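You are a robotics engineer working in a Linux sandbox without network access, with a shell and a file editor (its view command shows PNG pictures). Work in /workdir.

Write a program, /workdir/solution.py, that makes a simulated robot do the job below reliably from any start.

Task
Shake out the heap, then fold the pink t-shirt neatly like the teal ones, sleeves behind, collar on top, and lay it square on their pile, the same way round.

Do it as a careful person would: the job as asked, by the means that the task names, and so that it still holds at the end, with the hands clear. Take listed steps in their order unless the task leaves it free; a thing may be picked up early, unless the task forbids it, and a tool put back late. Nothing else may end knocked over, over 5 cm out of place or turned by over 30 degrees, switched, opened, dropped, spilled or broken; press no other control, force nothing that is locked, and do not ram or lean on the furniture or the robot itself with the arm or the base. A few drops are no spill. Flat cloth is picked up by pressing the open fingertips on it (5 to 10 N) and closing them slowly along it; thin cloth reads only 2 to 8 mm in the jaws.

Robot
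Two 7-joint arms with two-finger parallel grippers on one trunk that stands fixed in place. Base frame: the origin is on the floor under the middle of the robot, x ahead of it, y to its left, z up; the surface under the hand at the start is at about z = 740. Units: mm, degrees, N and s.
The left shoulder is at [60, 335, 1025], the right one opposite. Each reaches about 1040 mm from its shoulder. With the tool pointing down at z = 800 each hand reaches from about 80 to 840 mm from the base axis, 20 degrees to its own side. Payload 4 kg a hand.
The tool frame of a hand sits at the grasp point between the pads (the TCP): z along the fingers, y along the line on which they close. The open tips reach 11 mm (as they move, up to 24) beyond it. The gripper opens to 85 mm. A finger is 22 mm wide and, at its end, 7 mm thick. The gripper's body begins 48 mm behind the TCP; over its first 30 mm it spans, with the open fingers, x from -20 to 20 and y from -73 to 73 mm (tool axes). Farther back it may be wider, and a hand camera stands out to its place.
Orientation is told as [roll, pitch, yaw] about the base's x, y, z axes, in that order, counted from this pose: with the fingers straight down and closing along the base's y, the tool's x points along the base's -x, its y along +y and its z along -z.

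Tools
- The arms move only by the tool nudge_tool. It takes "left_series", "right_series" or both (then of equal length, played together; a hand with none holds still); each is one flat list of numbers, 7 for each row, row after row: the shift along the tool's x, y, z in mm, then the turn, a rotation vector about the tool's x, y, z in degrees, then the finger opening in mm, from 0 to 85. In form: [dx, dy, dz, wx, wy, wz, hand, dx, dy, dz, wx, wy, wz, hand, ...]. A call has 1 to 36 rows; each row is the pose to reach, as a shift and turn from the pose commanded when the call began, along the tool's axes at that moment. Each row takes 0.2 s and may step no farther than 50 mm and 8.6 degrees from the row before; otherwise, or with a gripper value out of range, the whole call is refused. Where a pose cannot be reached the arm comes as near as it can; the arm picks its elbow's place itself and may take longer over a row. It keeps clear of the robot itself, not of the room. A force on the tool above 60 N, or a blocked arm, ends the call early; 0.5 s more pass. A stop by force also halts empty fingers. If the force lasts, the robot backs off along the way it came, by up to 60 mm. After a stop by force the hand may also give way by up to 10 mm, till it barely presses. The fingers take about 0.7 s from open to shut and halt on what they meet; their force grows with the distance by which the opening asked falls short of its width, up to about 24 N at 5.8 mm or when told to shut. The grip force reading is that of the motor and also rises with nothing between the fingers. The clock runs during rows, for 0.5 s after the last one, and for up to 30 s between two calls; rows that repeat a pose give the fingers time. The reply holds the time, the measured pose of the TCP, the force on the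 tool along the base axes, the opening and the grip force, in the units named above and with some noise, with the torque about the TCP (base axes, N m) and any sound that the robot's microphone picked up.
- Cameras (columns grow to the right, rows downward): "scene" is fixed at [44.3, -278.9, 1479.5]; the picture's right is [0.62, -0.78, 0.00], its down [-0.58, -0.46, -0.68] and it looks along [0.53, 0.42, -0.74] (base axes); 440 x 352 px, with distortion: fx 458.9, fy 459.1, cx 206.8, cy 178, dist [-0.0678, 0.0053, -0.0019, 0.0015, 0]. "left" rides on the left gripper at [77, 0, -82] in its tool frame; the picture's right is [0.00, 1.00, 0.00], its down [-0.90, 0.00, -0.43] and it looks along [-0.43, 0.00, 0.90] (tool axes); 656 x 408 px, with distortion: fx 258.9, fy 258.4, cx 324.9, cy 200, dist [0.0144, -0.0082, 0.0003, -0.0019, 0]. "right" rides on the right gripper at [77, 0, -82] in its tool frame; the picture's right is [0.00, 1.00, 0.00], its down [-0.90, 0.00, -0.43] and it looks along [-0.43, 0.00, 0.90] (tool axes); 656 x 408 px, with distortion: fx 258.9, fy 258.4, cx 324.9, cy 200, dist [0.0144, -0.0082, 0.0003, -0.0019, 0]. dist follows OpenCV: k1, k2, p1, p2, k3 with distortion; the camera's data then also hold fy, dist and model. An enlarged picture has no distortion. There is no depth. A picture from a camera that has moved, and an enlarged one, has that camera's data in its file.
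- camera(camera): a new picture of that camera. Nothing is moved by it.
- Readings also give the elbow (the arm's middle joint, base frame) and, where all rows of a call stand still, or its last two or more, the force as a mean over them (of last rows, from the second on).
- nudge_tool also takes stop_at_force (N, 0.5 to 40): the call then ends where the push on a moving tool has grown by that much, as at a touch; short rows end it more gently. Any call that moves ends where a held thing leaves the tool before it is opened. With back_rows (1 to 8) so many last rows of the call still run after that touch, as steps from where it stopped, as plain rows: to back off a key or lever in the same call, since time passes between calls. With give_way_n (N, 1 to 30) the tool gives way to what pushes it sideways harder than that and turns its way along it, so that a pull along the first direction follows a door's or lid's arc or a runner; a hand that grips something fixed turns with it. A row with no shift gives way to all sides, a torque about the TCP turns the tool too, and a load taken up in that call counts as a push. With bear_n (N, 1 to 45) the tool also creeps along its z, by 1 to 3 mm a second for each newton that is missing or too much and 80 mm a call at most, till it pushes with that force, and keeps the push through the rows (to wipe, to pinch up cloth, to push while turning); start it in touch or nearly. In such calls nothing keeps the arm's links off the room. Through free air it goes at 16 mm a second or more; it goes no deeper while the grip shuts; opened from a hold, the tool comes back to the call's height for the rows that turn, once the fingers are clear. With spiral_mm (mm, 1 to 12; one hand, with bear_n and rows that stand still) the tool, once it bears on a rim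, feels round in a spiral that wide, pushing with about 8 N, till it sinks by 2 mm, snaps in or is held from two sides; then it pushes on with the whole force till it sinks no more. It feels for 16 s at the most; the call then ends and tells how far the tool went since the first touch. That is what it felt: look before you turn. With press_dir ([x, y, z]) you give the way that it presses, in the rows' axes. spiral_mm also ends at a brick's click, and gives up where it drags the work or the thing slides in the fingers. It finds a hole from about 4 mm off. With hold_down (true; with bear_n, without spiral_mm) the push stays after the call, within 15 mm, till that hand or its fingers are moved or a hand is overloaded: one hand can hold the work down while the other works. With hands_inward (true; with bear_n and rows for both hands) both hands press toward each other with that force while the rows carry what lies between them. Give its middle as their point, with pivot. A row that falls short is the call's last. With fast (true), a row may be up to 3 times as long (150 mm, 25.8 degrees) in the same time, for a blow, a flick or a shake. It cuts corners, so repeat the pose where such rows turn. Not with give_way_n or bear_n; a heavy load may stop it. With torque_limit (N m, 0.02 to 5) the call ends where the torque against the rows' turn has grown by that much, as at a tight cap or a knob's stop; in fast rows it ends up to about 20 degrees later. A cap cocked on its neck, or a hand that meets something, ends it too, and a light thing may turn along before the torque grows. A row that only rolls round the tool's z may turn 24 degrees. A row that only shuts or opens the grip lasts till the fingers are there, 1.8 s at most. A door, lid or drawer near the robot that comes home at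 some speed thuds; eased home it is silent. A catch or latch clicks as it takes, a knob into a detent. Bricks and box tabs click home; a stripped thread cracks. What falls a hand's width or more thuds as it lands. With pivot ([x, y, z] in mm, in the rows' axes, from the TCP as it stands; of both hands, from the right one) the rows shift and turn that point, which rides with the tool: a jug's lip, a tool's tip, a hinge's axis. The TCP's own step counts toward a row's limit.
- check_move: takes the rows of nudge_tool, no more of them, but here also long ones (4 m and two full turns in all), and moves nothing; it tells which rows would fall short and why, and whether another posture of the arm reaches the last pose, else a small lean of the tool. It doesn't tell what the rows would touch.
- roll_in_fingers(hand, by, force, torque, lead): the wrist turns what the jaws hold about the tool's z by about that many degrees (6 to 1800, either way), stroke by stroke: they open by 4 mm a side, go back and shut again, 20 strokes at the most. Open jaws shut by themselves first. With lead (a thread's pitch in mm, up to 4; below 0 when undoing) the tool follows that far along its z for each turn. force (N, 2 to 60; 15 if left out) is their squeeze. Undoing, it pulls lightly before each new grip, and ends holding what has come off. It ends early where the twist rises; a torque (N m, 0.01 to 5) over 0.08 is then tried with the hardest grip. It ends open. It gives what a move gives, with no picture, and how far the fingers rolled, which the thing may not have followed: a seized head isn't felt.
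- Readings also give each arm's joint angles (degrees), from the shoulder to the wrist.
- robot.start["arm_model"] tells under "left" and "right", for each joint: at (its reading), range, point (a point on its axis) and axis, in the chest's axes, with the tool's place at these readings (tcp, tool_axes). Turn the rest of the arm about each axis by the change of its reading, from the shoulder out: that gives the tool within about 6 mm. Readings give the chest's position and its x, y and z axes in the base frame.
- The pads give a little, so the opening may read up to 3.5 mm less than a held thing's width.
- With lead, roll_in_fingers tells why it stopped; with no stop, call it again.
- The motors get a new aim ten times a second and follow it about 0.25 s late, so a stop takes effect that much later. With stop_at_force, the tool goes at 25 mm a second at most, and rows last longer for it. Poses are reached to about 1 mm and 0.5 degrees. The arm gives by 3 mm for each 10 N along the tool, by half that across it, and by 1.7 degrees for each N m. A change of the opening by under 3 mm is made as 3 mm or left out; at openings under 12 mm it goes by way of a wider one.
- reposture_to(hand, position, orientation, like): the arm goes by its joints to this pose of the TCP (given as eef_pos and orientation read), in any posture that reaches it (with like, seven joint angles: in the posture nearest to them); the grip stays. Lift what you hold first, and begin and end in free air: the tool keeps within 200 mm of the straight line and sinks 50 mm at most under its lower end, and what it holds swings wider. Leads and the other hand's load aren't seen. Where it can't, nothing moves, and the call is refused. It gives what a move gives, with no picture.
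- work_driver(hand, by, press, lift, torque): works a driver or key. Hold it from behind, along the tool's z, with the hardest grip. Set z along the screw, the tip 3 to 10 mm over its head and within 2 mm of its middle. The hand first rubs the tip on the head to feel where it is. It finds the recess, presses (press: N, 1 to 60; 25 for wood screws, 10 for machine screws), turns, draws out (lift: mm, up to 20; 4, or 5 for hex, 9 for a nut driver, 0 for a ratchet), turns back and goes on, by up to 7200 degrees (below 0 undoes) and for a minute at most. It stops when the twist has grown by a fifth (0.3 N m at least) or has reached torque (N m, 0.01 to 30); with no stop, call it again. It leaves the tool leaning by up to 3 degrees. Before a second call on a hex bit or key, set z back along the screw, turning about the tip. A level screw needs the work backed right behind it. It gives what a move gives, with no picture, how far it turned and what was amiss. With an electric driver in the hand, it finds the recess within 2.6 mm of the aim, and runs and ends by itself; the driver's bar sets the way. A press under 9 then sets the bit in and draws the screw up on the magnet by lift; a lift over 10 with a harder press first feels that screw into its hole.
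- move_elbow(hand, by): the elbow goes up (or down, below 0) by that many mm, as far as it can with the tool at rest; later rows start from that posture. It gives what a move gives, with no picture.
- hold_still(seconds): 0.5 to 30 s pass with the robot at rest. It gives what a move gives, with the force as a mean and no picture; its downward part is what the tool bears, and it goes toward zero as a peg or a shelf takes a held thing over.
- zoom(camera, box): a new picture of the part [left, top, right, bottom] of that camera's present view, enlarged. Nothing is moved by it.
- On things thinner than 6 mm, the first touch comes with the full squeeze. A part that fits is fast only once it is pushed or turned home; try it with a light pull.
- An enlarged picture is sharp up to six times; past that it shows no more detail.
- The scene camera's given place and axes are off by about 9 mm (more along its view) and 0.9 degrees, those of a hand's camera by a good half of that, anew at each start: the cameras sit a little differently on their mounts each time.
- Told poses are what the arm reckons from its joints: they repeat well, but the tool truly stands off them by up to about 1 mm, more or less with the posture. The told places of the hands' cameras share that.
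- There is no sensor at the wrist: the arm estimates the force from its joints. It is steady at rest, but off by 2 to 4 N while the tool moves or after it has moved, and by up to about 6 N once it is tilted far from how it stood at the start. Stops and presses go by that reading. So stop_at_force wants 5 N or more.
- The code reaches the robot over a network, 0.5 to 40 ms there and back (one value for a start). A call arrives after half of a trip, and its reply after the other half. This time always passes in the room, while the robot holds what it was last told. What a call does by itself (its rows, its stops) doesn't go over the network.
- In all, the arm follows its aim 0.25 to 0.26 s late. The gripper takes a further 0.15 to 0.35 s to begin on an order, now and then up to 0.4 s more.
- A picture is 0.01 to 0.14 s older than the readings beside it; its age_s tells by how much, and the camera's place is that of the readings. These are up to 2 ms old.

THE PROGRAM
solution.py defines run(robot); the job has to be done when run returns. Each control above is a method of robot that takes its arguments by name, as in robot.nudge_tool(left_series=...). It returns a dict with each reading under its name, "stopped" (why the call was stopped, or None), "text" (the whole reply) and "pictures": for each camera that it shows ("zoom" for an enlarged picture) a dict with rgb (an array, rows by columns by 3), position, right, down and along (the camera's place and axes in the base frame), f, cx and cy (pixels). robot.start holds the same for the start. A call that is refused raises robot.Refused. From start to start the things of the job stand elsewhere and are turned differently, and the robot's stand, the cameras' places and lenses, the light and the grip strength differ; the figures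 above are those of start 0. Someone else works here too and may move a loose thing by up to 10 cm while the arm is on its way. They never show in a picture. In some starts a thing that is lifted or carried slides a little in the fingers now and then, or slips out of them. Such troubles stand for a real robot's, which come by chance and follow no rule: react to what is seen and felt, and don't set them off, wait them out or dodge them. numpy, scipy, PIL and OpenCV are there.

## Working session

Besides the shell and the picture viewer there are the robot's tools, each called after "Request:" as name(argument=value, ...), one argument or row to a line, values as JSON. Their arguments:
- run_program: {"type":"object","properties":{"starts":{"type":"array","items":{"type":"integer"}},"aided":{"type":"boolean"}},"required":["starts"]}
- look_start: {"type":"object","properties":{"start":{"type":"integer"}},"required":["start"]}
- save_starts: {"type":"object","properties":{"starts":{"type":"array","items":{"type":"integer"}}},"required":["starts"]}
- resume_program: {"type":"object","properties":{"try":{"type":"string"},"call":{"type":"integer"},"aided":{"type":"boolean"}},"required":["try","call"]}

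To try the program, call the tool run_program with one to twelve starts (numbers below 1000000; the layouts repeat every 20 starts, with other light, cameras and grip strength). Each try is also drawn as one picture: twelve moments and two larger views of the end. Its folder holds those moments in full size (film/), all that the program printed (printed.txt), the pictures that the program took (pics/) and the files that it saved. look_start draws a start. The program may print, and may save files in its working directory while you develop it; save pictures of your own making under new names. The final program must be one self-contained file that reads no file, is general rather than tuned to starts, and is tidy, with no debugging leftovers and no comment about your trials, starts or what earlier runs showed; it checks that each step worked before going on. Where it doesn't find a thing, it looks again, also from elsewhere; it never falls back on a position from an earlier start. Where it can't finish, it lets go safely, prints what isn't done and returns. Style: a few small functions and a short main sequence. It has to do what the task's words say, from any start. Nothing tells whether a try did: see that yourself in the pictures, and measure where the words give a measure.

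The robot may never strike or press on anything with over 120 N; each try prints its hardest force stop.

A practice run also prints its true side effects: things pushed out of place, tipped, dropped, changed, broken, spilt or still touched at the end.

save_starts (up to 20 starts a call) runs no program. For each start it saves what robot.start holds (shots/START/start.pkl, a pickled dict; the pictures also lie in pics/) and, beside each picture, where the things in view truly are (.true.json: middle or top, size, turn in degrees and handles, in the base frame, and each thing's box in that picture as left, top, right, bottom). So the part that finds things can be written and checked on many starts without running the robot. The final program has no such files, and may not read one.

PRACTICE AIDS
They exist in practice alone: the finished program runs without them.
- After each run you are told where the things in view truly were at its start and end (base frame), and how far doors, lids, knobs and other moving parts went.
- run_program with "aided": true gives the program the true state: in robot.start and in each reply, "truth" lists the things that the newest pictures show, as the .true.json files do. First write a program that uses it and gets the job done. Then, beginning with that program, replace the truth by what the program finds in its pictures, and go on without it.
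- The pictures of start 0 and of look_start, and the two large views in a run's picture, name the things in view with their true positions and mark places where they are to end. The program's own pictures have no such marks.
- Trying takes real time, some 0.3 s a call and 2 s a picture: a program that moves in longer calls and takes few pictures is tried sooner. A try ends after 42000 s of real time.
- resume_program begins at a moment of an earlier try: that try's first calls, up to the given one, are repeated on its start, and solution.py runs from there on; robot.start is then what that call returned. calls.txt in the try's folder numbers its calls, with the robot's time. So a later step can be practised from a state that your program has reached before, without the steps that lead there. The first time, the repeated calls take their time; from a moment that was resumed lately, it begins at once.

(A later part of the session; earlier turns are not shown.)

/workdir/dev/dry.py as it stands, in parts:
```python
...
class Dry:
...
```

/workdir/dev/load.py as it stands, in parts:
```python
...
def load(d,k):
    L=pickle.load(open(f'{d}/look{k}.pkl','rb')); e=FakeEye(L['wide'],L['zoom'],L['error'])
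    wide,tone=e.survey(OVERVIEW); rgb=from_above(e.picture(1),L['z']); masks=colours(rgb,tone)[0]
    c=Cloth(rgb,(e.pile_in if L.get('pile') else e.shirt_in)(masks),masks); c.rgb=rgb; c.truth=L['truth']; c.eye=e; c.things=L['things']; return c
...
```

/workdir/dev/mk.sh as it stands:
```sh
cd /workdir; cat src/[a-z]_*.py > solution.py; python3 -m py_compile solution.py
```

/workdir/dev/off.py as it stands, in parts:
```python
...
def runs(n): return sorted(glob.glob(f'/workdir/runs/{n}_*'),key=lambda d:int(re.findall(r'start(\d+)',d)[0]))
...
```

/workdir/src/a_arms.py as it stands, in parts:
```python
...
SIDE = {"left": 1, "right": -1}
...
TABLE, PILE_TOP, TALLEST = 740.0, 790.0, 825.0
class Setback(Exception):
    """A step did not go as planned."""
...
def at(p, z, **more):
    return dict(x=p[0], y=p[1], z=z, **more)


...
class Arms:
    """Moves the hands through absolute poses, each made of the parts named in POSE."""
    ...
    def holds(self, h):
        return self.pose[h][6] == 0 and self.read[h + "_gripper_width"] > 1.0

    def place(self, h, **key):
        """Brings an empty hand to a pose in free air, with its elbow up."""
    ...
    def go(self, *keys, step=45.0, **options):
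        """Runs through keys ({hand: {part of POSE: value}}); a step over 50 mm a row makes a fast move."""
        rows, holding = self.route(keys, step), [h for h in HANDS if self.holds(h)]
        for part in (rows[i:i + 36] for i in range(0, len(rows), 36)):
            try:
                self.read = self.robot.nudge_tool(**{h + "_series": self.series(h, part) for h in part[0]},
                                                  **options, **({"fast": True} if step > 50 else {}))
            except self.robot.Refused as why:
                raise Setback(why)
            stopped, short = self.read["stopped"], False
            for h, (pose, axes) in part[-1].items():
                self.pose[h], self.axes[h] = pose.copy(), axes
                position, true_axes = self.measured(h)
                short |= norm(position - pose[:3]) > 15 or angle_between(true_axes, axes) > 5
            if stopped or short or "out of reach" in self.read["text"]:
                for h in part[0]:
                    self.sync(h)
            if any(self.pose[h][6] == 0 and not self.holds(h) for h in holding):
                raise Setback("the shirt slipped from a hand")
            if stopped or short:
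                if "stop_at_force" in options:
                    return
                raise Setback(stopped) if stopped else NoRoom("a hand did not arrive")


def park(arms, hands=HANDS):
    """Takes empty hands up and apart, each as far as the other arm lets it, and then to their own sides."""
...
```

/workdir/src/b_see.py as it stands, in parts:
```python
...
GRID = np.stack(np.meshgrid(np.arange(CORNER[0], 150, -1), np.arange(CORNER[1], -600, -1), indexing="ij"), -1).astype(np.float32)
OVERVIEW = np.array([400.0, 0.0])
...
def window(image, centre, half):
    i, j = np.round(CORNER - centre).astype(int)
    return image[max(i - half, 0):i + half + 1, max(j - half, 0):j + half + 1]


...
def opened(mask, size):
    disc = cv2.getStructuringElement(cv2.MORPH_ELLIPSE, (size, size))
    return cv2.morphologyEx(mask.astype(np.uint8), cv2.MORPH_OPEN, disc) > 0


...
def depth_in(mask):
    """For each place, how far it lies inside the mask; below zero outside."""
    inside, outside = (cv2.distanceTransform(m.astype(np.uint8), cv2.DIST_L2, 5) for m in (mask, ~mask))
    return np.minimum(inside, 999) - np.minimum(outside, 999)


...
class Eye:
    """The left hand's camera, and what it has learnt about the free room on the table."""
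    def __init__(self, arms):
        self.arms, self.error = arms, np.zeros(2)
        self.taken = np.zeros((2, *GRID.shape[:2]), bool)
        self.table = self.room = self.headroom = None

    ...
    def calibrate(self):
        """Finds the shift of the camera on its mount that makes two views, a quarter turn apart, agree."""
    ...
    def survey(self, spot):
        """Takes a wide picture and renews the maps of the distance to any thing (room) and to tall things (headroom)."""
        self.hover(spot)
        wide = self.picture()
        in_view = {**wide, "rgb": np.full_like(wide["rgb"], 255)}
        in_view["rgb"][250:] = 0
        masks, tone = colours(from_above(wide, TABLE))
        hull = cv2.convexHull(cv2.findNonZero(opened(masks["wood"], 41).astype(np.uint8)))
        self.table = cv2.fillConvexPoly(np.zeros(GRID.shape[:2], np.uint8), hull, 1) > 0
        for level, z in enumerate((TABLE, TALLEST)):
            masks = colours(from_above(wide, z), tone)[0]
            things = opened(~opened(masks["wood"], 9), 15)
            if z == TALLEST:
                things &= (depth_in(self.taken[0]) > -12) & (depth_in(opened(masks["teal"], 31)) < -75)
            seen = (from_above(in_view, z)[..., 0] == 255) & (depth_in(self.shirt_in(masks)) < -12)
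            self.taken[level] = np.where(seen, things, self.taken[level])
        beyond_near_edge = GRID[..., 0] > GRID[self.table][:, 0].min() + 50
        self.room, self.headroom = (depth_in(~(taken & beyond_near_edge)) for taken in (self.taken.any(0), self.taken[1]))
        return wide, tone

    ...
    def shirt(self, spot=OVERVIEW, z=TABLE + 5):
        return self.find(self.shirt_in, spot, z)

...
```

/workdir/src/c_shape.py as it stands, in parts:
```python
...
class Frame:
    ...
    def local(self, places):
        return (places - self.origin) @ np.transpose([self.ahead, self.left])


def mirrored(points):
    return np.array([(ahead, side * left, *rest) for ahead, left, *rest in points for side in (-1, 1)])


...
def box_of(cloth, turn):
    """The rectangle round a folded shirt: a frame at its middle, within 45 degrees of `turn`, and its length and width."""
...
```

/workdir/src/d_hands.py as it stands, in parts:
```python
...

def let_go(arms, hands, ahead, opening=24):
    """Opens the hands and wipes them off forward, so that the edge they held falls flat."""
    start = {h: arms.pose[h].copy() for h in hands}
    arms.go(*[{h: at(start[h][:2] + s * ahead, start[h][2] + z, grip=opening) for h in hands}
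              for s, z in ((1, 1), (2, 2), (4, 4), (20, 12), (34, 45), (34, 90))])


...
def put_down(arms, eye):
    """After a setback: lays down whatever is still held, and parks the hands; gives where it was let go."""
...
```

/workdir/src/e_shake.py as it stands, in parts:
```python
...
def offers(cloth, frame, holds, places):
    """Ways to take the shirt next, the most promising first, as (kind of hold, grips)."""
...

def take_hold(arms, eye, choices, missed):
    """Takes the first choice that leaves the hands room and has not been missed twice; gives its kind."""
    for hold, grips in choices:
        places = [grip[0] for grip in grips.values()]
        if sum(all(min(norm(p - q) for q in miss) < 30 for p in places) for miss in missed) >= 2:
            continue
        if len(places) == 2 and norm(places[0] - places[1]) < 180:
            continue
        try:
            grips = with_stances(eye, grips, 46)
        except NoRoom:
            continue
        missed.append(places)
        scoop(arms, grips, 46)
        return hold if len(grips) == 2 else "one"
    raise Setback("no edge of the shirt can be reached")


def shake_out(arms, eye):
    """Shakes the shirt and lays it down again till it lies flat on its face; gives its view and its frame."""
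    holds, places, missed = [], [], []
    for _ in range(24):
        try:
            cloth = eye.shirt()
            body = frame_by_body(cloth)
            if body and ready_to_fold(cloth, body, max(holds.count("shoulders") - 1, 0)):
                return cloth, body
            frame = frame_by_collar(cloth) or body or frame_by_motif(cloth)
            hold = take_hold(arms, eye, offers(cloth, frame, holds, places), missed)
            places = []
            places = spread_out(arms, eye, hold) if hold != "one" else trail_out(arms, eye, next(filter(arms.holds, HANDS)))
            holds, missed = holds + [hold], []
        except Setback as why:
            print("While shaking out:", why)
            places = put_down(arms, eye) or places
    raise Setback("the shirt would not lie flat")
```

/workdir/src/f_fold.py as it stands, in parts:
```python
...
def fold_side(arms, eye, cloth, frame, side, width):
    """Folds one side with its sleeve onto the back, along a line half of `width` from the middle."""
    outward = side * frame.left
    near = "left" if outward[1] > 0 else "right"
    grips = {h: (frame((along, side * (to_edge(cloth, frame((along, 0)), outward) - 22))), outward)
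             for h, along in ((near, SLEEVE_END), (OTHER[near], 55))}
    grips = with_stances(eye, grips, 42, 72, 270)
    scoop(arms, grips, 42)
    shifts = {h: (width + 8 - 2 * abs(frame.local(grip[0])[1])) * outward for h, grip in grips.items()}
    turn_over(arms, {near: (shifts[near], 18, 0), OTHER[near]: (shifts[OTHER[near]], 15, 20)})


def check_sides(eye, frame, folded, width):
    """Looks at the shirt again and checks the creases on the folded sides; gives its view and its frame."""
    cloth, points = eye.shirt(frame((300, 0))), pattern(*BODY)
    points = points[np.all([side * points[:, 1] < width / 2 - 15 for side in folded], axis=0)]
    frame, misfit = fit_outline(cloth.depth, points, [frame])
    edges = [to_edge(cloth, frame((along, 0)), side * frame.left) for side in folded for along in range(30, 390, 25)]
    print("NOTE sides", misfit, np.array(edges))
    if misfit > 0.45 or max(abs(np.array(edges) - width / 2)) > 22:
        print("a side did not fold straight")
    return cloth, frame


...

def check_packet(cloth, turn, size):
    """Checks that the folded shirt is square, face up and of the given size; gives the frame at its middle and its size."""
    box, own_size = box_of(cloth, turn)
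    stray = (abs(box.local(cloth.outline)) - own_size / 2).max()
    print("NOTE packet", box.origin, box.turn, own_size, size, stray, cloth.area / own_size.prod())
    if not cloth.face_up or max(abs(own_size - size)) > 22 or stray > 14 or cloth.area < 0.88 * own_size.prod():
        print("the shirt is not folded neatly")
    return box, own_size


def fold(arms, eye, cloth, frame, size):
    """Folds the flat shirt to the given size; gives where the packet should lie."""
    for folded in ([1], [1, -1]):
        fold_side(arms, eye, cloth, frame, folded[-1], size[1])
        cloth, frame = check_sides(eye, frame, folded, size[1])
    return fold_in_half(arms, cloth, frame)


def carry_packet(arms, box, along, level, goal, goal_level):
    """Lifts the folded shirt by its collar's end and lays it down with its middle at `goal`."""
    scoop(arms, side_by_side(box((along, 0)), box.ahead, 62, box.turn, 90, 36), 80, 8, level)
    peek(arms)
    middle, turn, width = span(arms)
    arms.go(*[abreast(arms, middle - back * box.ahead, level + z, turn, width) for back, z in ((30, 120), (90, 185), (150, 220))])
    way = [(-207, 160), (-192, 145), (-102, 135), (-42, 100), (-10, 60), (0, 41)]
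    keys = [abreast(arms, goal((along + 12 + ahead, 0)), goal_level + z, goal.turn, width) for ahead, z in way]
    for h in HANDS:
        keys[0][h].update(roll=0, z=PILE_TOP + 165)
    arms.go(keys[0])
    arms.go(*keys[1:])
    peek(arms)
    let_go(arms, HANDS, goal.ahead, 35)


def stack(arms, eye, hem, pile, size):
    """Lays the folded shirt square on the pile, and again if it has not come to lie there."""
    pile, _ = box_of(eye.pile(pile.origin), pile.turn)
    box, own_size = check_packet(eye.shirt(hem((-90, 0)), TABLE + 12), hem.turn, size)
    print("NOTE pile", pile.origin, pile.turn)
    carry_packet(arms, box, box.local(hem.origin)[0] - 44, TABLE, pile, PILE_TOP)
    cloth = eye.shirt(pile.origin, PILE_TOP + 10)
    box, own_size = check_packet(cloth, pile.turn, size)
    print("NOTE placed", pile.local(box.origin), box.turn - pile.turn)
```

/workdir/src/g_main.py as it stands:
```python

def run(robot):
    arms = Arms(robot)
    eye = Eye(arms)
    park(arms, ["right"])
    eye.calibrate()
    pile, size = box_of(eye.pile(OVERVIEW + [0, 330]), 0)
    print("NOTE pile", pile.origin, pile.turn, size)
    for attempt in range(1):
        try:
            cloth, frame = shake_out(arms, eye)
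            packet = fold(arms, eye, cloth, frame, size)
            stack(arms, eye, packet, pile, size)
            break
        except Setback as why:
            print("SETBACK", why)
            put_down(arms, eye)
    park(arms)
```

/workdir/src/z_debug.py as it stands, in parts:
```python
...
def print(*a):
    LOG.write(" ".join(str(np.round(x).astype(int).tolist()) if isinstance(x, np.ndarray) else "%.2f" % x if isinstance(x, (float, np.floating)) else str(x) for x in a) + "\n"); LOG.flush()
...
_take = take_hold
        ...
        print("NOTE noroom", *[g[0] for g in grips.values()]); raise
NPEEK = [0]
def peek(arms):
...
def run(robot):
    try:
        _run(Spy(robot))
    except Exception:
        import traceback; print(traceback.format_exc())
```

View /workdir/view/a.png

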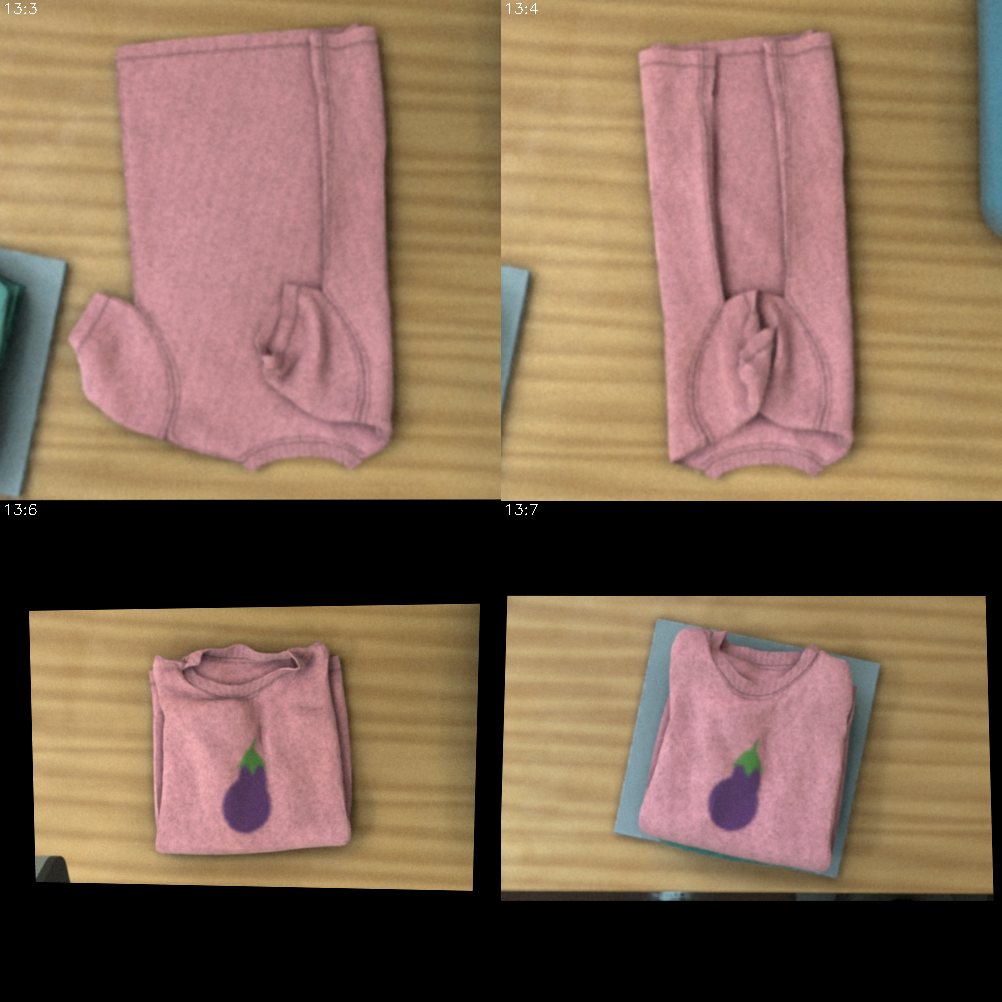

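View /workdir/runs/025_start13/film.png

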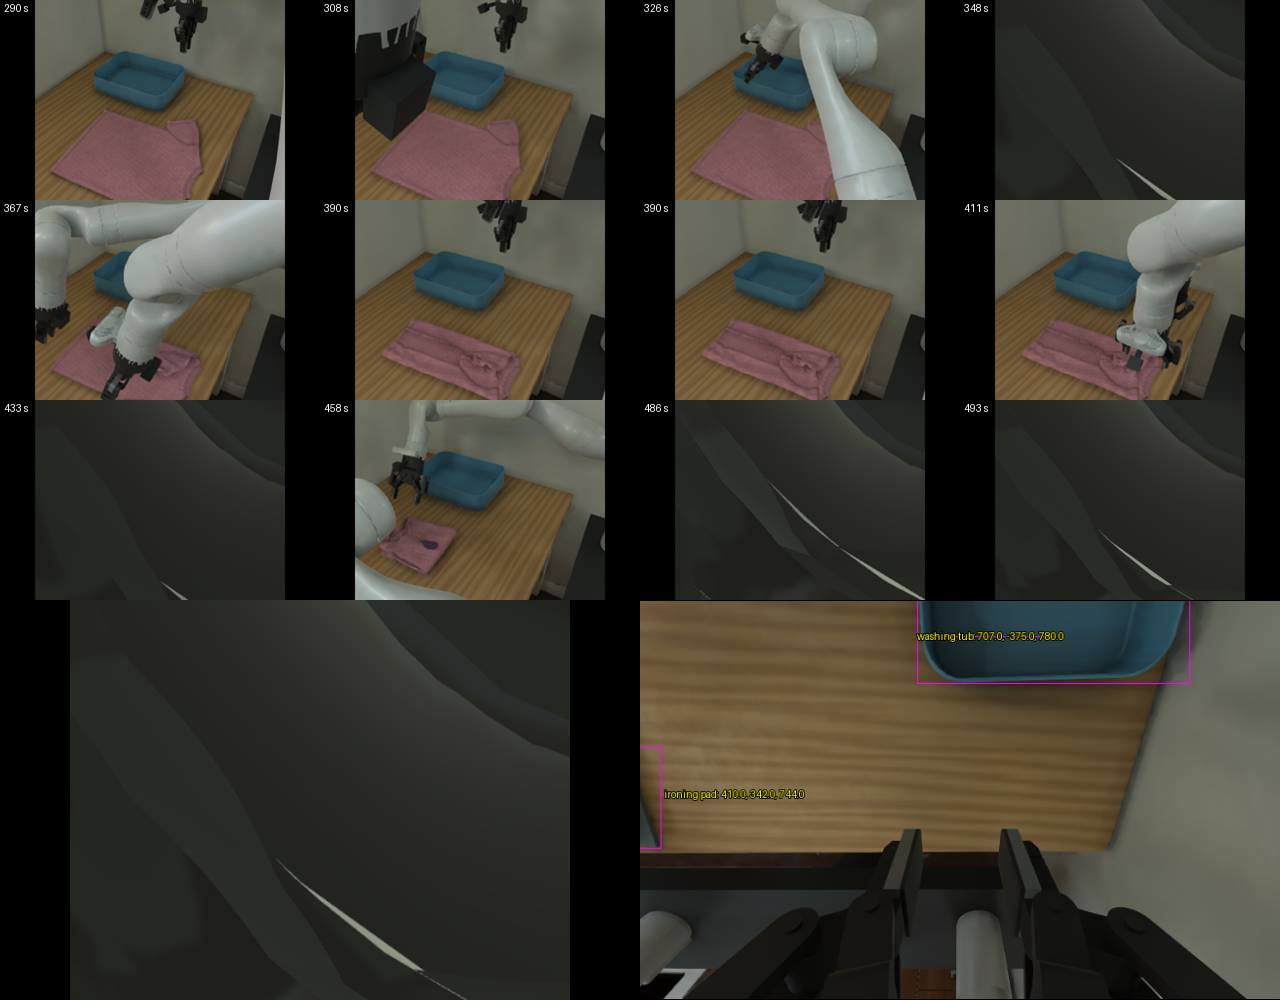

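```bash
cd /workdir && cp -r src /tmp/src_025 && python3 - <<'EOF'
s=open('src/f_fold.py').read()
s=s.replace("(width + 8 - 2 * abs","(width - 2 * abs")
s=s.replace('''        print("a side did not fold straight")''','''        raise Setback("a side did not fold straight")''')
a=s.index('def check_packet('); b=s.index('def fold(')
s=s[:a]+'''def check_packet(cloth, turn, size):
    """Checks that the folded shirt is square, face up and of the given size; gives the frame at its middle and its size."""
    box, own_size = box_of(cloth, turn)
    stray = (abs(box.local(cloth.outline)) - own_size / 2).max()
    print("NOTE packet", box.origin, box.turn, own_size, size, stray, cloth.area / own_size.prod())
    if not cloth.face_up or max(abs(own_size - size)) > 21 or stray > 12 or cloth.area < 0.87 * own_size.prod():
        raise Setback("the shirt is not folded neatly")
    return box, own_size


'''+s[b:]
s=s.replace("goal((along + 12 + ahead, 0))","goal((along + 6 + ahead, 0))")
a=s.index('def stack(')
s=s[:a]+'''def stack(arms, eye, hem, pile, size):
    """Lays the folded shirt square on the pile; where it comes to lie askew, takes it off and tries again."""
    for attempt in range(3):
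        pile, _ = box_of(eye.pile(pile.origin), pile.turn)
        packet, own_size = check_packet(eye.shirt(hem((-90, 0)), TABLE + 12), hem.turn, size)
        along = min(packet.local(hem.origin)[0], own_size[0] / 2 - 8 * attempt) - 44
        carry_packet(arms, packet, along, TABLE, pile, PILE_TOP)
        placed, own_size = check_packet(eye.shirt(pile.origin, PILE_TOP + 10), pile.turn, size)
        corners = pile.local(placed(mirrored([(1, 1), (-1, 1)]) * own_size / 2))
        print("NOTE placed", pile.origin, pile.turn, pile.local(placed.origin), placed.turn - pile.turn, abs(abs(corners) - size / 2).max(), eye.pile_shows)
        if abs(abs(corners) - size / 2).max() < 21 and not eye.pile_shows:
            return
        if attempt < 2:
            carry_packet(arms, placed, own_size[0] / 2 - 55, PILE_TOP + 3, packet, TABLE)
    raise Setback("the shirt does not lie square on the pile")
'''
open('src/f_fold.py','w').write(s)

s=open('src/b_see.py').read()
s=s.replace("self.table = self.room = self.headroom = None","self.table = self.room = self.headroom = self.pile_shows = None")
s=s.replace('''                things &= (depth_in(self.taken[0]) > -12) & (depth_in(opened(masks["teal"], 31)) < -75)
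''','''                things &= (depth_in(self.taken[0]) > -12) & (depth_in(opened(masks["teal"], 31)) < -75)
                self.pile_shows = window(opened(masks["teal"], 23), spot, 230).any()
''')
open('src/b_see.py','w').write(s)

s=open('src/a_arms.py').read()
s=s.replace('''            if stopped or short or "out of reach" in self.read["text"]:''','''            if stopped or short or options or "out of reach" in self.read["text"]:''')
s=s.replace('''                if "stop_at_force" in options:
''','''                if options:
''')
open('src/a_arms.py','w').write(s)

s=open('src/d_hands.py').read()
s=s.replace('''def let_go(''','''def pluck(arms, place):
    """Pinches the cloth from above with one hand, at whatever height it lies."""
    h = "left" if place[1] > 0 else "right"
    park(arms)
    arms.place(h, **at(place, 950, yaw=180 * SIDE[h]))
    arms.go({h: dict(z=880, grip=50)})
    arms.go({h: dict(z=TABLE + 15)}, stop_at_force=6)
    arms.go(*[{h: dict(grip=grip)} for grip in (50, 50, 50, 40, 30, 20, 10, 0, 0, 0)], bear_n=6)
    if not arms.holds(h):
        raise Setback("the jaws closed on nothing")


def let_go(''')
open('src/d_hands.py','w').write(s)

s=open('src/e_shake.py').read()
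s=s.replace('''def take_hold(arms, eye, choices, missed):
    """Takes the first choice that leaves the hands room and has not been missed twice; gives its kind."""''','''def take_hold(arms, eye, cloth, choices, missed):
    """Takes the first choice that leaves the hands room and has not been missed twice, else any part; gives its kind."""''')
s=s.replace('''    raise Setback("no edge of the shirt can be reached")
''','''    inside = GRID[cloth.depth > 0.6 * cloth.depth.max()]
    missed.append([inside[len(missed) * 997 % len(inside)]])
    pluck(arms, missed[-1][0])
    return "one"
''')
s=s.replace("take_hold(arms, eye, offers(","take_hold(arms, eye, cloth, offers(")
open('src/e_shake.py','w').write(s)

open('src/g_main.py','w').write('''

def run(robot):
    arms = Arms(robot)
    eye, pile = Eye(arms), None
    for _ in range(4):
        try:
            if pile is None:
                eye.calibrate()
                pile, size = box_of(eye.pile(OVERVIEW + [0, 330]), 0)
            cloth, frame = shake_out(arms, eye)
            hem = fold(arms, eye, cloth, frame, size)
            stack(arms, eye, hem, pile, size)
            print("Done: the shirt lies folded on the pile.")
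            return
        except Setback as why:
            print("Setback:", why)
            put_down(arms, eye)
    print("Not done: the shirt does not lie neatly folded on the pile.")
''')
EOF
sh dev/mk.sh; cat dev/st.sh; cat dev/load.py; ls runs | grep 018
```

```text
for d in $(ls -d runs/$1_* | sort -V); do echo ${d#*start}: $(grep -E "LOOK|SETBACK|While|HOLD|Error|WIDTH|^fit|letting|^NOTE" $d/log.txt | sed -E 's/LOOK ([0-9]+) area ([0-9]+) motif ([0-9]+)( open ([0-9.]+))?.*/|L\1:\2,\5/; s/HOLD (..)[a-z]*/\1/; s/WIDTH [a-z]+ ([0-9]+).*/w\1/; s/fit.* /f/; s/ (True|False)//; s/(ti|he|sw) \[...\]/\1/' | cut -c1-80); done
exec(open('/workdir/dev/off.py').read())
def load(d,k):
    L=pickle.load(open(f'{d}/look{k}.pkl','rb')); e=FakeEye(L['wide'],L['zoom'],L['error'])
    wide,tone=e.survey(OVERVIEW); rgb=from_above(e.picture(1),L['z']); masks=colours(rgb,tone)[0]
    c=Cloth(rgb,(e.pile_in if L.get('pile') else e.shirt_in)(masks),masks); c.rgb=rgb; c.truth=L['truth']; c.eye=e; c.things=L['things']; return c
def crop(c,im,half=270):
    return window(im,c.centre,half)
def bright(c): return np.clip(c.rgb*(190/np.median(c.rgb[c.mask].max(-1))),0,255).astype(np.uint8)
def looks(run):
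    for d in runs(run):
        for k in range(1,60):
            if os.path.exists(f'{d}/look{k}.pkl'): yield d,k
def cache(run):
    D={}
    for d,k in looks(run):
        c=load(d,k)
        D[run,num(d),k]=dict(rgb=cv2.imencode('.jpg',bright(c),[cv2.IMWRITE_JPEG_QUALITY,97])[1],**{n:np.packbits(getattr(c,n)) for n in ('mask','motif','leaf')},truth=c.truth)
    pickle.dump(D,open(f'/workdir/dev/d{run}.pkl','wb'))
def cached(*rs):
    for r in rs:
        for key,e in pickle.load(open(f'/workdir/dev/d{r}.pkl','rb')).items():
            sh=GRID.shape[:2]; un=lambda b:np.unpackbits(b)[:sh[0]*sh[1]].reshape(sh)>0
            rgb=cv2.imdecode(e['rgb'],1); c=Cloth(rgb,un(e['mask']),dict(purple=un(e['motif']),green=un(e['leaf']))); c.rgb=rgb; c.truth=e['truth']; yield key,c
018_start0
018_start1
018_start12
018_start13
018_start14
018_start15
018_start2
018_start3
018_start4
018_start5
018_start6
018_start7
```

```bash
cd /workdir && cat > dev/d2.py <<'EOF'
exec(open('/workdir/dev/dry.py').read())
import time
class Out(Exception): pass
_t=take_hold
def take_hold(*a):
    t0=time.time(); h=_t(*a); print(h[:2]+('(%.0fs)'%(time.time()-t0) if time.time()-t0>3 else ''),end=' '); return h
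_pl=pluck
def pluck(*a): print('PLUCK',end=' '); _pl(*a)
_f=Eye.find
def find(s,*a):
    if not s.arms.robot.files: raise Out
    return _f(s,*a)
Eye.find=find
_n=Dry.nudge_tool
Dry.nudge_tool=lambda s,bear_n=None,**k:_n(s,**k)
for d in runs(sys.argv[1]):
    fs=[f'{d}/look{k}.pkl' for k in range(1,40) if os.path.exists(f'{d}/look{k}.pkl')]
    fs=[f for f in fs if not pickle.load(open(f,'rb')).get('pile')]
    r=Dry(fs); a=Arms(r); e=Eye(a); e.error=r.L['error']; print(num(d),end=': ')
    try: shake_out(a,e); print('FLAT')
    except Out: print()
EOF
python3 dev/d2.py 018 2>&1 | cut -c1-200 | tail -60
```

```text
0: on ti he sh he sh ti    !! left [335. 104. 774.] n 304 [  34   32    0  134  -66    8 -178]
   !! left [334. 104. 775.] n 303 [  34   32    0  134  -66    8 -179]
   !! left [333. 104. 776.] n 303 [  34   32    0  134  -65    8 -180]
   !! left [331. 104. 778.] n 301 [ 34  31   0 134 -64   8 179]
   !! left [315. 104. 786.] n 296 [ 36  29   0 135 -52   9 165]
ti    !! left [335. 104. 774.] n 304 [  34   32    0  134  -67    8 -177]
   !! left [334. 104. 775.] n 303 [  34   32    0  134  -67    8 -178]
   !! left [333. 104. 776.] n 302 [  34   32    0  134  -66    8 -179]
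   !! left [331. 104. 778.] n 301 [ 34  31   0 134 -65   8 180]
   !! left [315. 104. 786.] n 296 [ 36  29   0 135 -52   9 165]
ti    !! left [335. 105. 774.] n 303 [  34   32    0  134  -66    8 -179]
   !! left [334. 105. 775.] n 303 [  34   32    0  134  -66    8 -179]
   !! left [333. 105. 776.] n 302 [ 34  32   0 134 -65   8 180]
   !! left [331. 105. 778.] n 301 [ 34  31   0 134 -64   8 178]
ti    !! left [335. 109. 774.] n 302 [ 33  32   0 134 -65   8 179]
   !! left [334. 109. 775.] n 301 [ 33  32   0 134 -65   8 178]
   !! left [333. 109. 776.] n 301 [ 33  32   0 134 -64   8 177]
   !! left [331. 109. 778.] n 300 [ 34  31   0 135 -63   8 176]

1: on ti he he he ti he he he ti 
2: on ti ti sh sh ti ti ti sh tu 
3: on ti ti ti ti ti ti he tu he 
4: on ti ti ti he tu he he he ti 
5: on ti he sh sh sh FLAT
6: on ti he    !! left [335.  74. 774.] n 320 [ 36  33   0 131 -64  10 170]
   !! left [334.  74. 775.] n 320 [ 36  33   0 131 -63  10 170]
   !! left [333.  74. 776.] n 319 [ 36  33   0 131 -63  10 169]
   !! left [331.  74. 778.] n 318 [ 36  33   0 131 -62  10 168]
   !! left [315.  74. 786.] n 307 [ 38  30   0 133 -62  10 167]
sh sh he tu he he tu 
7: on ti ti ti sh tu he he he ti 
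12: on ti he he ti ti sh tu he he 
13: on ti he sh sh FLAT
14: on ti ti he sh FLAT
15: on ti he sh he he sh he 
```

```bash
cd /workdir && python3 - <<'EOF'
s=open('src/z_debug.py').read()
s=s.replace('''def take_hold(*a):
    h = _take(*a)''','''NHOLD, LIMIT = [0], 13
class Enough(Exception): pass
def take_hold(*a):
    NHOLD[0] += 1
    if NHOLD[0] > LIMIT: raise Enough
    h = _take(*a)''')
s=s.replace('''    except Exception:
''','''    except Enough:
        print("NOTE enough")
    except Exception:
''')
s=s.replace('''NPEEK = [0]''','''_pluck = pluck
def pluck(arms, p):
    print("NOTE pluck", p); _pluck(arms, p)
NPEEK = [0]''')
open('src/z_debug.py','w').write(s)
EOF
cat > dev/st.py <<'EOF'
import sys,glob,re
for d in sorted(glob.glob(f'/workdir/runs/{sys.argv[1]}_*'),key=lambda d:int(d.split('start')[-1])):
    out=[]
    for l in open(d+'/log.txt'):
        l=l.strip()
        if m:=re.match(r'LOOK (\d+) area (\d+) motif (\d+)(?: open ([\d.]+))?',l): out.append(f"|{m[1]}:{m[2]}{'u' if int(m[3])>300 else ''}")
        elif l.startswith('HOLD'): out.append(l[5:7])
        elif l.startswith('WIDTH'): out.append(str(int(float(l.split()[-1]))))
        elif l.startswith('NOTE sides'): v=eval(l[l.index('['):]); out.append(f'S{min(v)}-{max(v)}')
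        elif l.startswith('NOTE packet'): v=re.findall(r'\[.*?\]',l); out.append('P'+v[1].replace(', ','x')[1:-1]+','+','.join(l.split()[-2:]))
        elif l.startswith('NOTE placed'): out.append('@'+l[l.rindex('['):].replace(', ',','))
        elif l.startswith('NOTE noroom'): out.append('nr') if out[-1]!='nr' else 0
        elif l.startswith('NOTE'): out.append(l[5:11])
        elif l.startswith(('While','Setback','Done','Not done')) or 'Error' in l: out.append('<'+re.sub(r'While (shaking out|letting go): |Setback: |stopped in |the ','',l)[:60]+'>')
    print(d.split('start')[-1]+':',' '.join(out))
EOF
python3 dev/st.py 025; sh dev/mk.sh; python3 -c "import ast;ast.parse(open('solution.py').read())"
```

```text
13: |1:38 pile [ |2:149 |3:115 S92-103 |4:82 S90-103 |5:38 |6:39u P209x202,1.19,0.93 pile [ |7:39u P220x197,2.93,0.92 @[8,-2] 0.50
```

Request:
run_program(
  starts=[0,1,2,3,4,5,6,7,8,9,10,11],
  aided=true,
)

```text
start 0: the program ran to its end; ended at 626 s after 248 calls; force stops 0; side effects: none; picture: runs/026_start0/film.png
truly, at the start (base frame, mm): pink t-shirt middle [443.0, 0.0, 768.0], its own corners (two of the hem, then the upper outer ends) [[466.0, -62.0, 742.0], [518.0, 13.0, 742.0], [522.0, 54.0, 741.0], [403.0, -85.0, 741.0]], the middle of its top edge [401.0, 92.0, 742.0], 20% lying open; folded teal t-shirt middle [403.0, 333.0, 779.0], turned -85.0 degrees; folded teal t-shirt middle [415.0, 340.0, 758.0], turned -87.0 degrees; ironing pad middle [408.0, 338.0, 744.0], turned -86.0 degrees; washing tub middle [635.0, -333.0, 780.0], turned 172.0 degrees
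truly, at the end (base frame, mm): pink t-shirt middle [557.0, -57.0, 756.0], its own corners (two of the hem, then the upper outer ends) [[453.0, -111.0, 753.0], [409.0, -184.0, 742.0], [634.0, 36.0, 763.0], [697.0, -20.0, 741.0]], the middle of its top edge [665.0, 80.0, 742.0], 41% lying open; washing tub middle [635.0, -333.0, 780.0], turned 172.0 degrees

start 1: the program ran to its end; ended at 685 s after 263 calls; force stops 0; side effects: none; picture: runs/026_start1/film.png
truly, at the start (base frame, mm): pink t-shirt middle [440.0, -101.0, 768.0], its own corners (two of the hem, then the upper outer ends) [[450.0, -165.0, 742.0], [517.0, -103.0, 742.0], [530.0, -64.0, 741.0], [384.0, -175.0, 741.0]], the middle of its top edge [418.0, -1.0, 742.0], 21% lying open; folded teal t-shirt middle [417.0, 257.0, 779.0], turned -84.0 degrees; folded teal t-shirt middle [429.0, 265.0, 758.0], turned -87.0 degrees; ironing pad middle [421.0, 262.0, 744.0], turned -86.0 degrees; washing tub middle [674.0, -431.0, 780.0], turned 176.0 degrees
truly, at the end (base frame, mm): pink t-shirt middle [530.0, -58.0, 744.0], its own corners (two of the hem, then the upper outer ends) [[302.0, 94.0, 750.0], [313.0, -215.0, 751.0], [663.0, -279.0, 745.0], [631.0, 143.0, 741.0]], the middle of its top edge [726.0, -44.0, 749.0], 94% lying open; washing tub middle [674.0, -431.0, 780.0], turned 176.0 degrees

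start 2: the program ran to its end; ended at 568 s after 228 calls; force stops 0; side effects: none; picture: runs/026_start2/film.png
truly, at the start (base frame, mm): pink t-shirt middle [533.0, -48.0, 768.0], its own corners (two of the hem, then the upper outer ends) [[493.0, -100.0, 742.0], [584.0, -105.0, 742.0], [620.0, -87.0, 741.0], [440.0, -58.0, 741.0]], the middle of its top edge [589.0, 37.0, 742.0], 20% lying open; folded teal t-shirt middle [461.0, 344.0, 779.0], turned -96.0 degrees; folded teal t-shirt middle [471.0, 342.0, 758.0], turned -98.0 degrees; ironing pad middle [466.0, 348.0, 744.0], turned -97.0 degrees
truly, at the end (base frame, mm): pink t-shirt middle [475.0, -30.0, 745.0], its own corners (two of the hem, then the upper outer ends) [[639.0, 92.0, 745.0], [688.0, -185.0, 742.0], [356.0, -263.0, 752.0], [424.0, 192.0, 741.0]], the middle of its top edge [307.0, -6.0, 746.0], 89% lying open

start 3: the program ran to its end; ended at 547 s after 224 calls; force stops 0; side effects: none; picture: runs/026_start3/film.png
truly, at the start (base frame, mm): pink t-shirt middle [435.0, -149.0, 768.0], its own corners (two of the hem, then the upper outer ends) [[412.0, -211.0, 742.0], [501.0, -189.0, 742.0], [531.0, -162.0, 741.0], [349.0, -186.0, 741.0]], the middle of its top edge [465.0, -52.0, 742.0], 21% lying open; folded teal t-shirt middle [447.0, 236.0, 779.0], turned -98.0 degrees; folded teal t-shirt middle [457.0, 232.0, 758.0], turned -101.0 degrees; washing tub middle [653.0, -472.0, 780.0], turned -176.0 degrees; ironing pad middle [452.0, 240.0, 744.0], turned -99.0 degrees
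truly, at the end (base frame, mm): pink t-shirt middle [492.0, -94.0, 753.0], its own corners (two of the hem, then the upper outer ends) [[346.0, 63.0, 761.0], [583.0, 29.0, 746.0], [599.0, -216.0, 741.0], [343.0, -153.0, 741.0]], the middle of its top edge [513.0, -194.0, 743.0], 53% lying open; washing tub middle [653.0, -472.0, 780.0], turned -176.0 degrees

start 4: the program ran to its end; ended at 661 s after 259 calls; force stops 0; side effects: none; picture: runs/026_start4/film.png
truly, at the start (base frame, mm): pink t-shirt middle [430.0, -37.0, 768.0], its own corners (two of the hem, then the upper outer ends) [[365.0, -27.0, 742.0], [405.0, -110.0, 742.0], [438.0, -133.0, 741.0], [375.0, 39.0, 741.0]], the middle of its top edge [531.0, -45.0, 742.0], 20% lying open; washing tub middle [634.0, -388.0, 780.0], turned -172.0 degrees; folded teal t-shirt middle [416.0, 388.0, 779.0], turned -95.0 degrees; folded teal t-shirt middle [425.0, 386.0, 758.0], turned -98.0 degrees; ironing pad middle [421.0, 392.0, 744.0], turned -96.0 degrees
truly, at the end (base frame, mm): pink t-shirt middle [537.0, -6.0, 746.0], its own corners (two of the hem, then the upper outer ends) [[339.0, 138.0, 746.0], [332.0, -155.0, 761.0], [672.0, -178.0, 750.0], [671.0, 149.0, 754.0]], the middle of its top edge [724.0, -10.0, 742.0], 81% lying open; washing tub middle [634.0, -388.0, 780.0], turned -172.0 degrees

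start 5: the program ran to its end; ended at 833 s after 336 calls; force stops 0; side effects: none; picture: runs/026_start5/film.png
truly, at the start (base frame, mm): pink t-shirt middle [489.0, 21.0, 768.0], its own corners (two of the hem, then the upper outer ends) [[479.0, 86.0, 742.0], [412.0, 22.0, 742.0], [401.0, -17.0, 741.0], [545.0, 96.0, 741.0]], the middle of its top edge [513.0, -78.0, 742.0], 20% lying open; folded teal t-shirt middle [419.0, 442.0, 779.0], turned -78.0 degrees; folded teal t-shirt middle [430.0, 454.0, 758.0], turned -81.0 degrees; ironing pad middle [423.0, 447.0, 744.0], turned -79.0 degrees
truly, at the end (base frame, mm): pink t-shirt middle [412.0, 442.0, 804.0], its own corners (two of the hem, then the upper outer ends) [[491.0, 483.0, 805.0], [506.0, 406.0, 809.0], [412.0, 475.0, 816.0], [402.0, 490.0, 799.0]], the middle of its top edge [512.0, 443.0, 792.0], 26% lying open; washing tub middle [690.0, -347.0, 780.0], turned -179.0 degrees

start 6: the program ran to its end; ended at 773 s after 308 calls; force stops 0; side effects: none; picture: runs/026_start6/film.png
truly, at the start (base frame, mm): pink t-shirt middle [499.0, -47.0, 768.0], its own corners (two of the hem, then the upper outer ends) [[554.0, -81.0, 742.0], [550.0, 11.0, 742.0], [529.0, 45.0, 741.0], [518.0, -138.0, 741.0]], the middle of its top edge [409.0, 1.0, 742.0], 20% lying open; folded teal t-shirt middle [480.0, 283.0, 779.0], turned -85.0 degrees; folded teal t-shirt middle [492.0, 290.0, 758.0], turned -87.0 degrees; ironing pad middle [485.0, 288.0, 744.0], turned -86.0 degrees; washing tub middle [692.0, -397.0, 780.0], turned -180.0 degrees
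truly, at the end (base frame, mm): pink t-shirt middle [540.0, -45.0, 751.0], its own corners (two of the hem, then the upper outer ends) [[715.0, 17.0, 742.0], [519.0, 60.0, 742.0], [318.0, -184.0, 761.0], [741.0, 1.0, 744.0]], the middle of its top edge [496.0, -3.0, 759.0], 39% lying open; washing tub middle [692.0, -397.0, 780.0], turned -180.0 degrees

start 7: the program ran to its end; ended at 621 s after 251 calls; force stops 0; side effects: none; picture: runs/026_start7/film.png
truly, at the start (base frame, mm): pink t-shirt middle [479.0, 12.0, 768.0], its own corners (two of the hem, then the upper outer ends) [[414.0, 15.0, 742.0], [462.0, -63.0, 742.0], [497.0, -83.0, 741.0], [418.0, 82.0, 741.0]], the middle of its top edge [581.0, 14.0, 742.0], 20% lying open; folded teal t-shirt middle [448.0, 325.0, 779.0], turned -68.0 degrees; washing tub middle [694.0, -333.0, 780.0], turned -174.0 degrees; folded teal t-shirt middle [456.0, 333.0, 758.0], turned -71.0 degrees; ironing pad middle [451.0, 331.0, 744.0], turned -69.0 degrees
truly, at the end (base frame, mm): pink t-shirt middle [515.0, -74.0, 754.0], its own corners (two of the hem, then the upper outer ends) [[717.0, 80.0, 751.0], [485.0, -75.0, 748.0], [324.0, -155.0, 747.0], [690.0, -30.0, 746.0]], the middle of its top edge [472.0, -114.0, 742.0], 39% lying open; washing tub middle [694.0, -333.0, 780.0], turned -174.0 degrees

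start 8: the program ran to its end; ended at 487 s after 206 calls; force stops 0; side effects: none; picture: runs/026_start8/film.png
truly, at the start (base frame, mm): pink t-shirt middle [435.0, -99.0, 768.0], its own corners (two of the hem, then the upper outer ends) [[409.0, -160.0, 742.0], [499.0, -141.0, 742.0], [530.0, -115.0, 741.0], [348.0, -133.0, 741.0]], the middle of its top edge [468.0, -3.0, 742.0], 20% lying open; washing tub middle [692.0, -431.0, 780.0], turned 174.0 degrees; folded teal t-shirt middle [422.0, 273.0, 779.0], turned -77.0 degrees; folded teal t-shirt middle [433.0, 285.0, 758.0], turned -80.0 degrees; ironing pad middle [426.0, 279.0, 744.0], turned -78.0 degrees
truly, at the end (base frame, mm): pink t-shirt middle [348.0, -144.0, 753.0], its own corners (two of the hem, then the upper outer ends) [[469.0, -260.0, 742.0], [367.0, -374.0, 746.0], [445.0, -112.0, 744.0], [363.0, 10.0, 743.0]], the middle of its top edge [316.0, 34.0, 747.0], 42% lying open; washing tub middle [692.0, -431.0, 780.0], turned 174.0 degrees

start 9: the program ran to its end; ended at 645 s after 252 calls; force stops 0; side effects: none; picture: runs/026_start9/film.png
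truly, at the start (base frame, mm): pink t-shirt middle [484.0, 19.0, 768.0], its own corners (two of the hem, then the upper outer ends) [[442.0, 69.0, 742.0], [417.0, -19.0, 742.0], [427.0, -58.0, 741.0], [493.0, 112.0, 741.0]], the middle of its top edge [555.0, -54.0, 742.0], 20% lying open; folded teal t-shirt middle [444.0, 331.0, 779.0], turned -120.0 degrees; folded teal t-shirt middle [453.0, 334.0, 758.0], turned -123.0 degrees; ironing pad middle [451.0, 333.0, 744.0], turned -122.0 degrees; washing tub middle [687.0, -342.0, 780.0], turned 178.0 degrees
truly, at the end (base frame, mm): pink t-shirt middle [528.0, -5.0, 744.0], its own corners (two of the hem, then the upper outer ends) [[307.0, 105.0, 768.0], [375.0, -200.0, 759.0], [687.0, -207.0, 745.0], [617.0, 196.0, 761.0]], the middle of its top edge [718.0, 38.0, 742.0], 92% lying open; washing tub middle [687.0, -342.0, 780.0], turned 178.0 degrees

start 10: the program ran to its end; ended at 629 s after 249 calls; force stops 0; side effects: none; picture: runs/026_start10/film.png
truly, at the start (base frame, mm): pink t-shirt middle [429.0, -90.0, 768.0], its own corners (two of the hem, then the upper outer ends) [[364.0, -98.0, 742.0], [424.0, -167.0, 742.0], [463.0, -180.0, 741.0], [357.0, -31.0, 741.0]], the middle of its top edge [529.0, -71.0, 742.0], 20% lying open; folded teal t-shirt middle [431.0, 280.0, 779.0], turned -99.0 degrees; folded teal t-shirt middle [441.0, 277.0, 758.0], turned -101.0 degrees; ironing pad middle [437.0, 284.0, 744.0], turned -100.0 degrees; washing tub middle [683.0, -444.0, 780.0], turned 179.0 degrees
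truly, at the end (base frame, mm): pink t-shirt middle [507.0, -120.0, 747.0], its own corners (two of the hem, then the upper outer ends) [[694.0, 51.0, 747.0], [734.0, -253.0, 742.0], [472.0, -289.0, 741.0], [417.0, 31.0, 741.0]], the middle of its top edge [389.0, -145.0, 750.0], 80% lying open; washing tub middle [683.0, -444.0, 780.0], turned 179.0 degrees

start 11: the program ran to its end; ended at 611 s after 245 calls; force stops 0; side effects: none; picture: runs/026_start11/film.png
truly, at the start (base frame, mm): pink t-shirt middle [536.0, -80.0, 768.0], its own corners (two of the hem, then the upper outer ends) [[502.0, -23.0, 742.0], [463.0, -106.0, 742.0], [466.0, -147.0, 741.0], [560.0, 10.0, 741.0]], the middle of its top edge [593.0, -164.0, 742.0], 20% lying open; folded teal t-shirt middle [497.0, 285.0, 779.0], turned -94.0 degrees; folded teal t-shirt middle [507.0, 284.0, 758.0], turned -97.0 degrees; ironing pad middle [503.0, 289.0, 744.0], turned -96.0 degrees
truly, at the end (base frame, mm): pink t-shirt middle [510.0, -98.0, 745.0], its own corners (two of the hem, then the upper outer ends) [[701.0, 90.0, 742.0], [739.0, -221.0, 752.0], [472.0, -325.0, 747.0], [361.0, -26.0, 753.0]], the middle of its top edge [329.0, -121.0, 742.0], 87% lying open; washing tub middle [726.0, -444.0, 780.0], turned 175.0 degrees
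```

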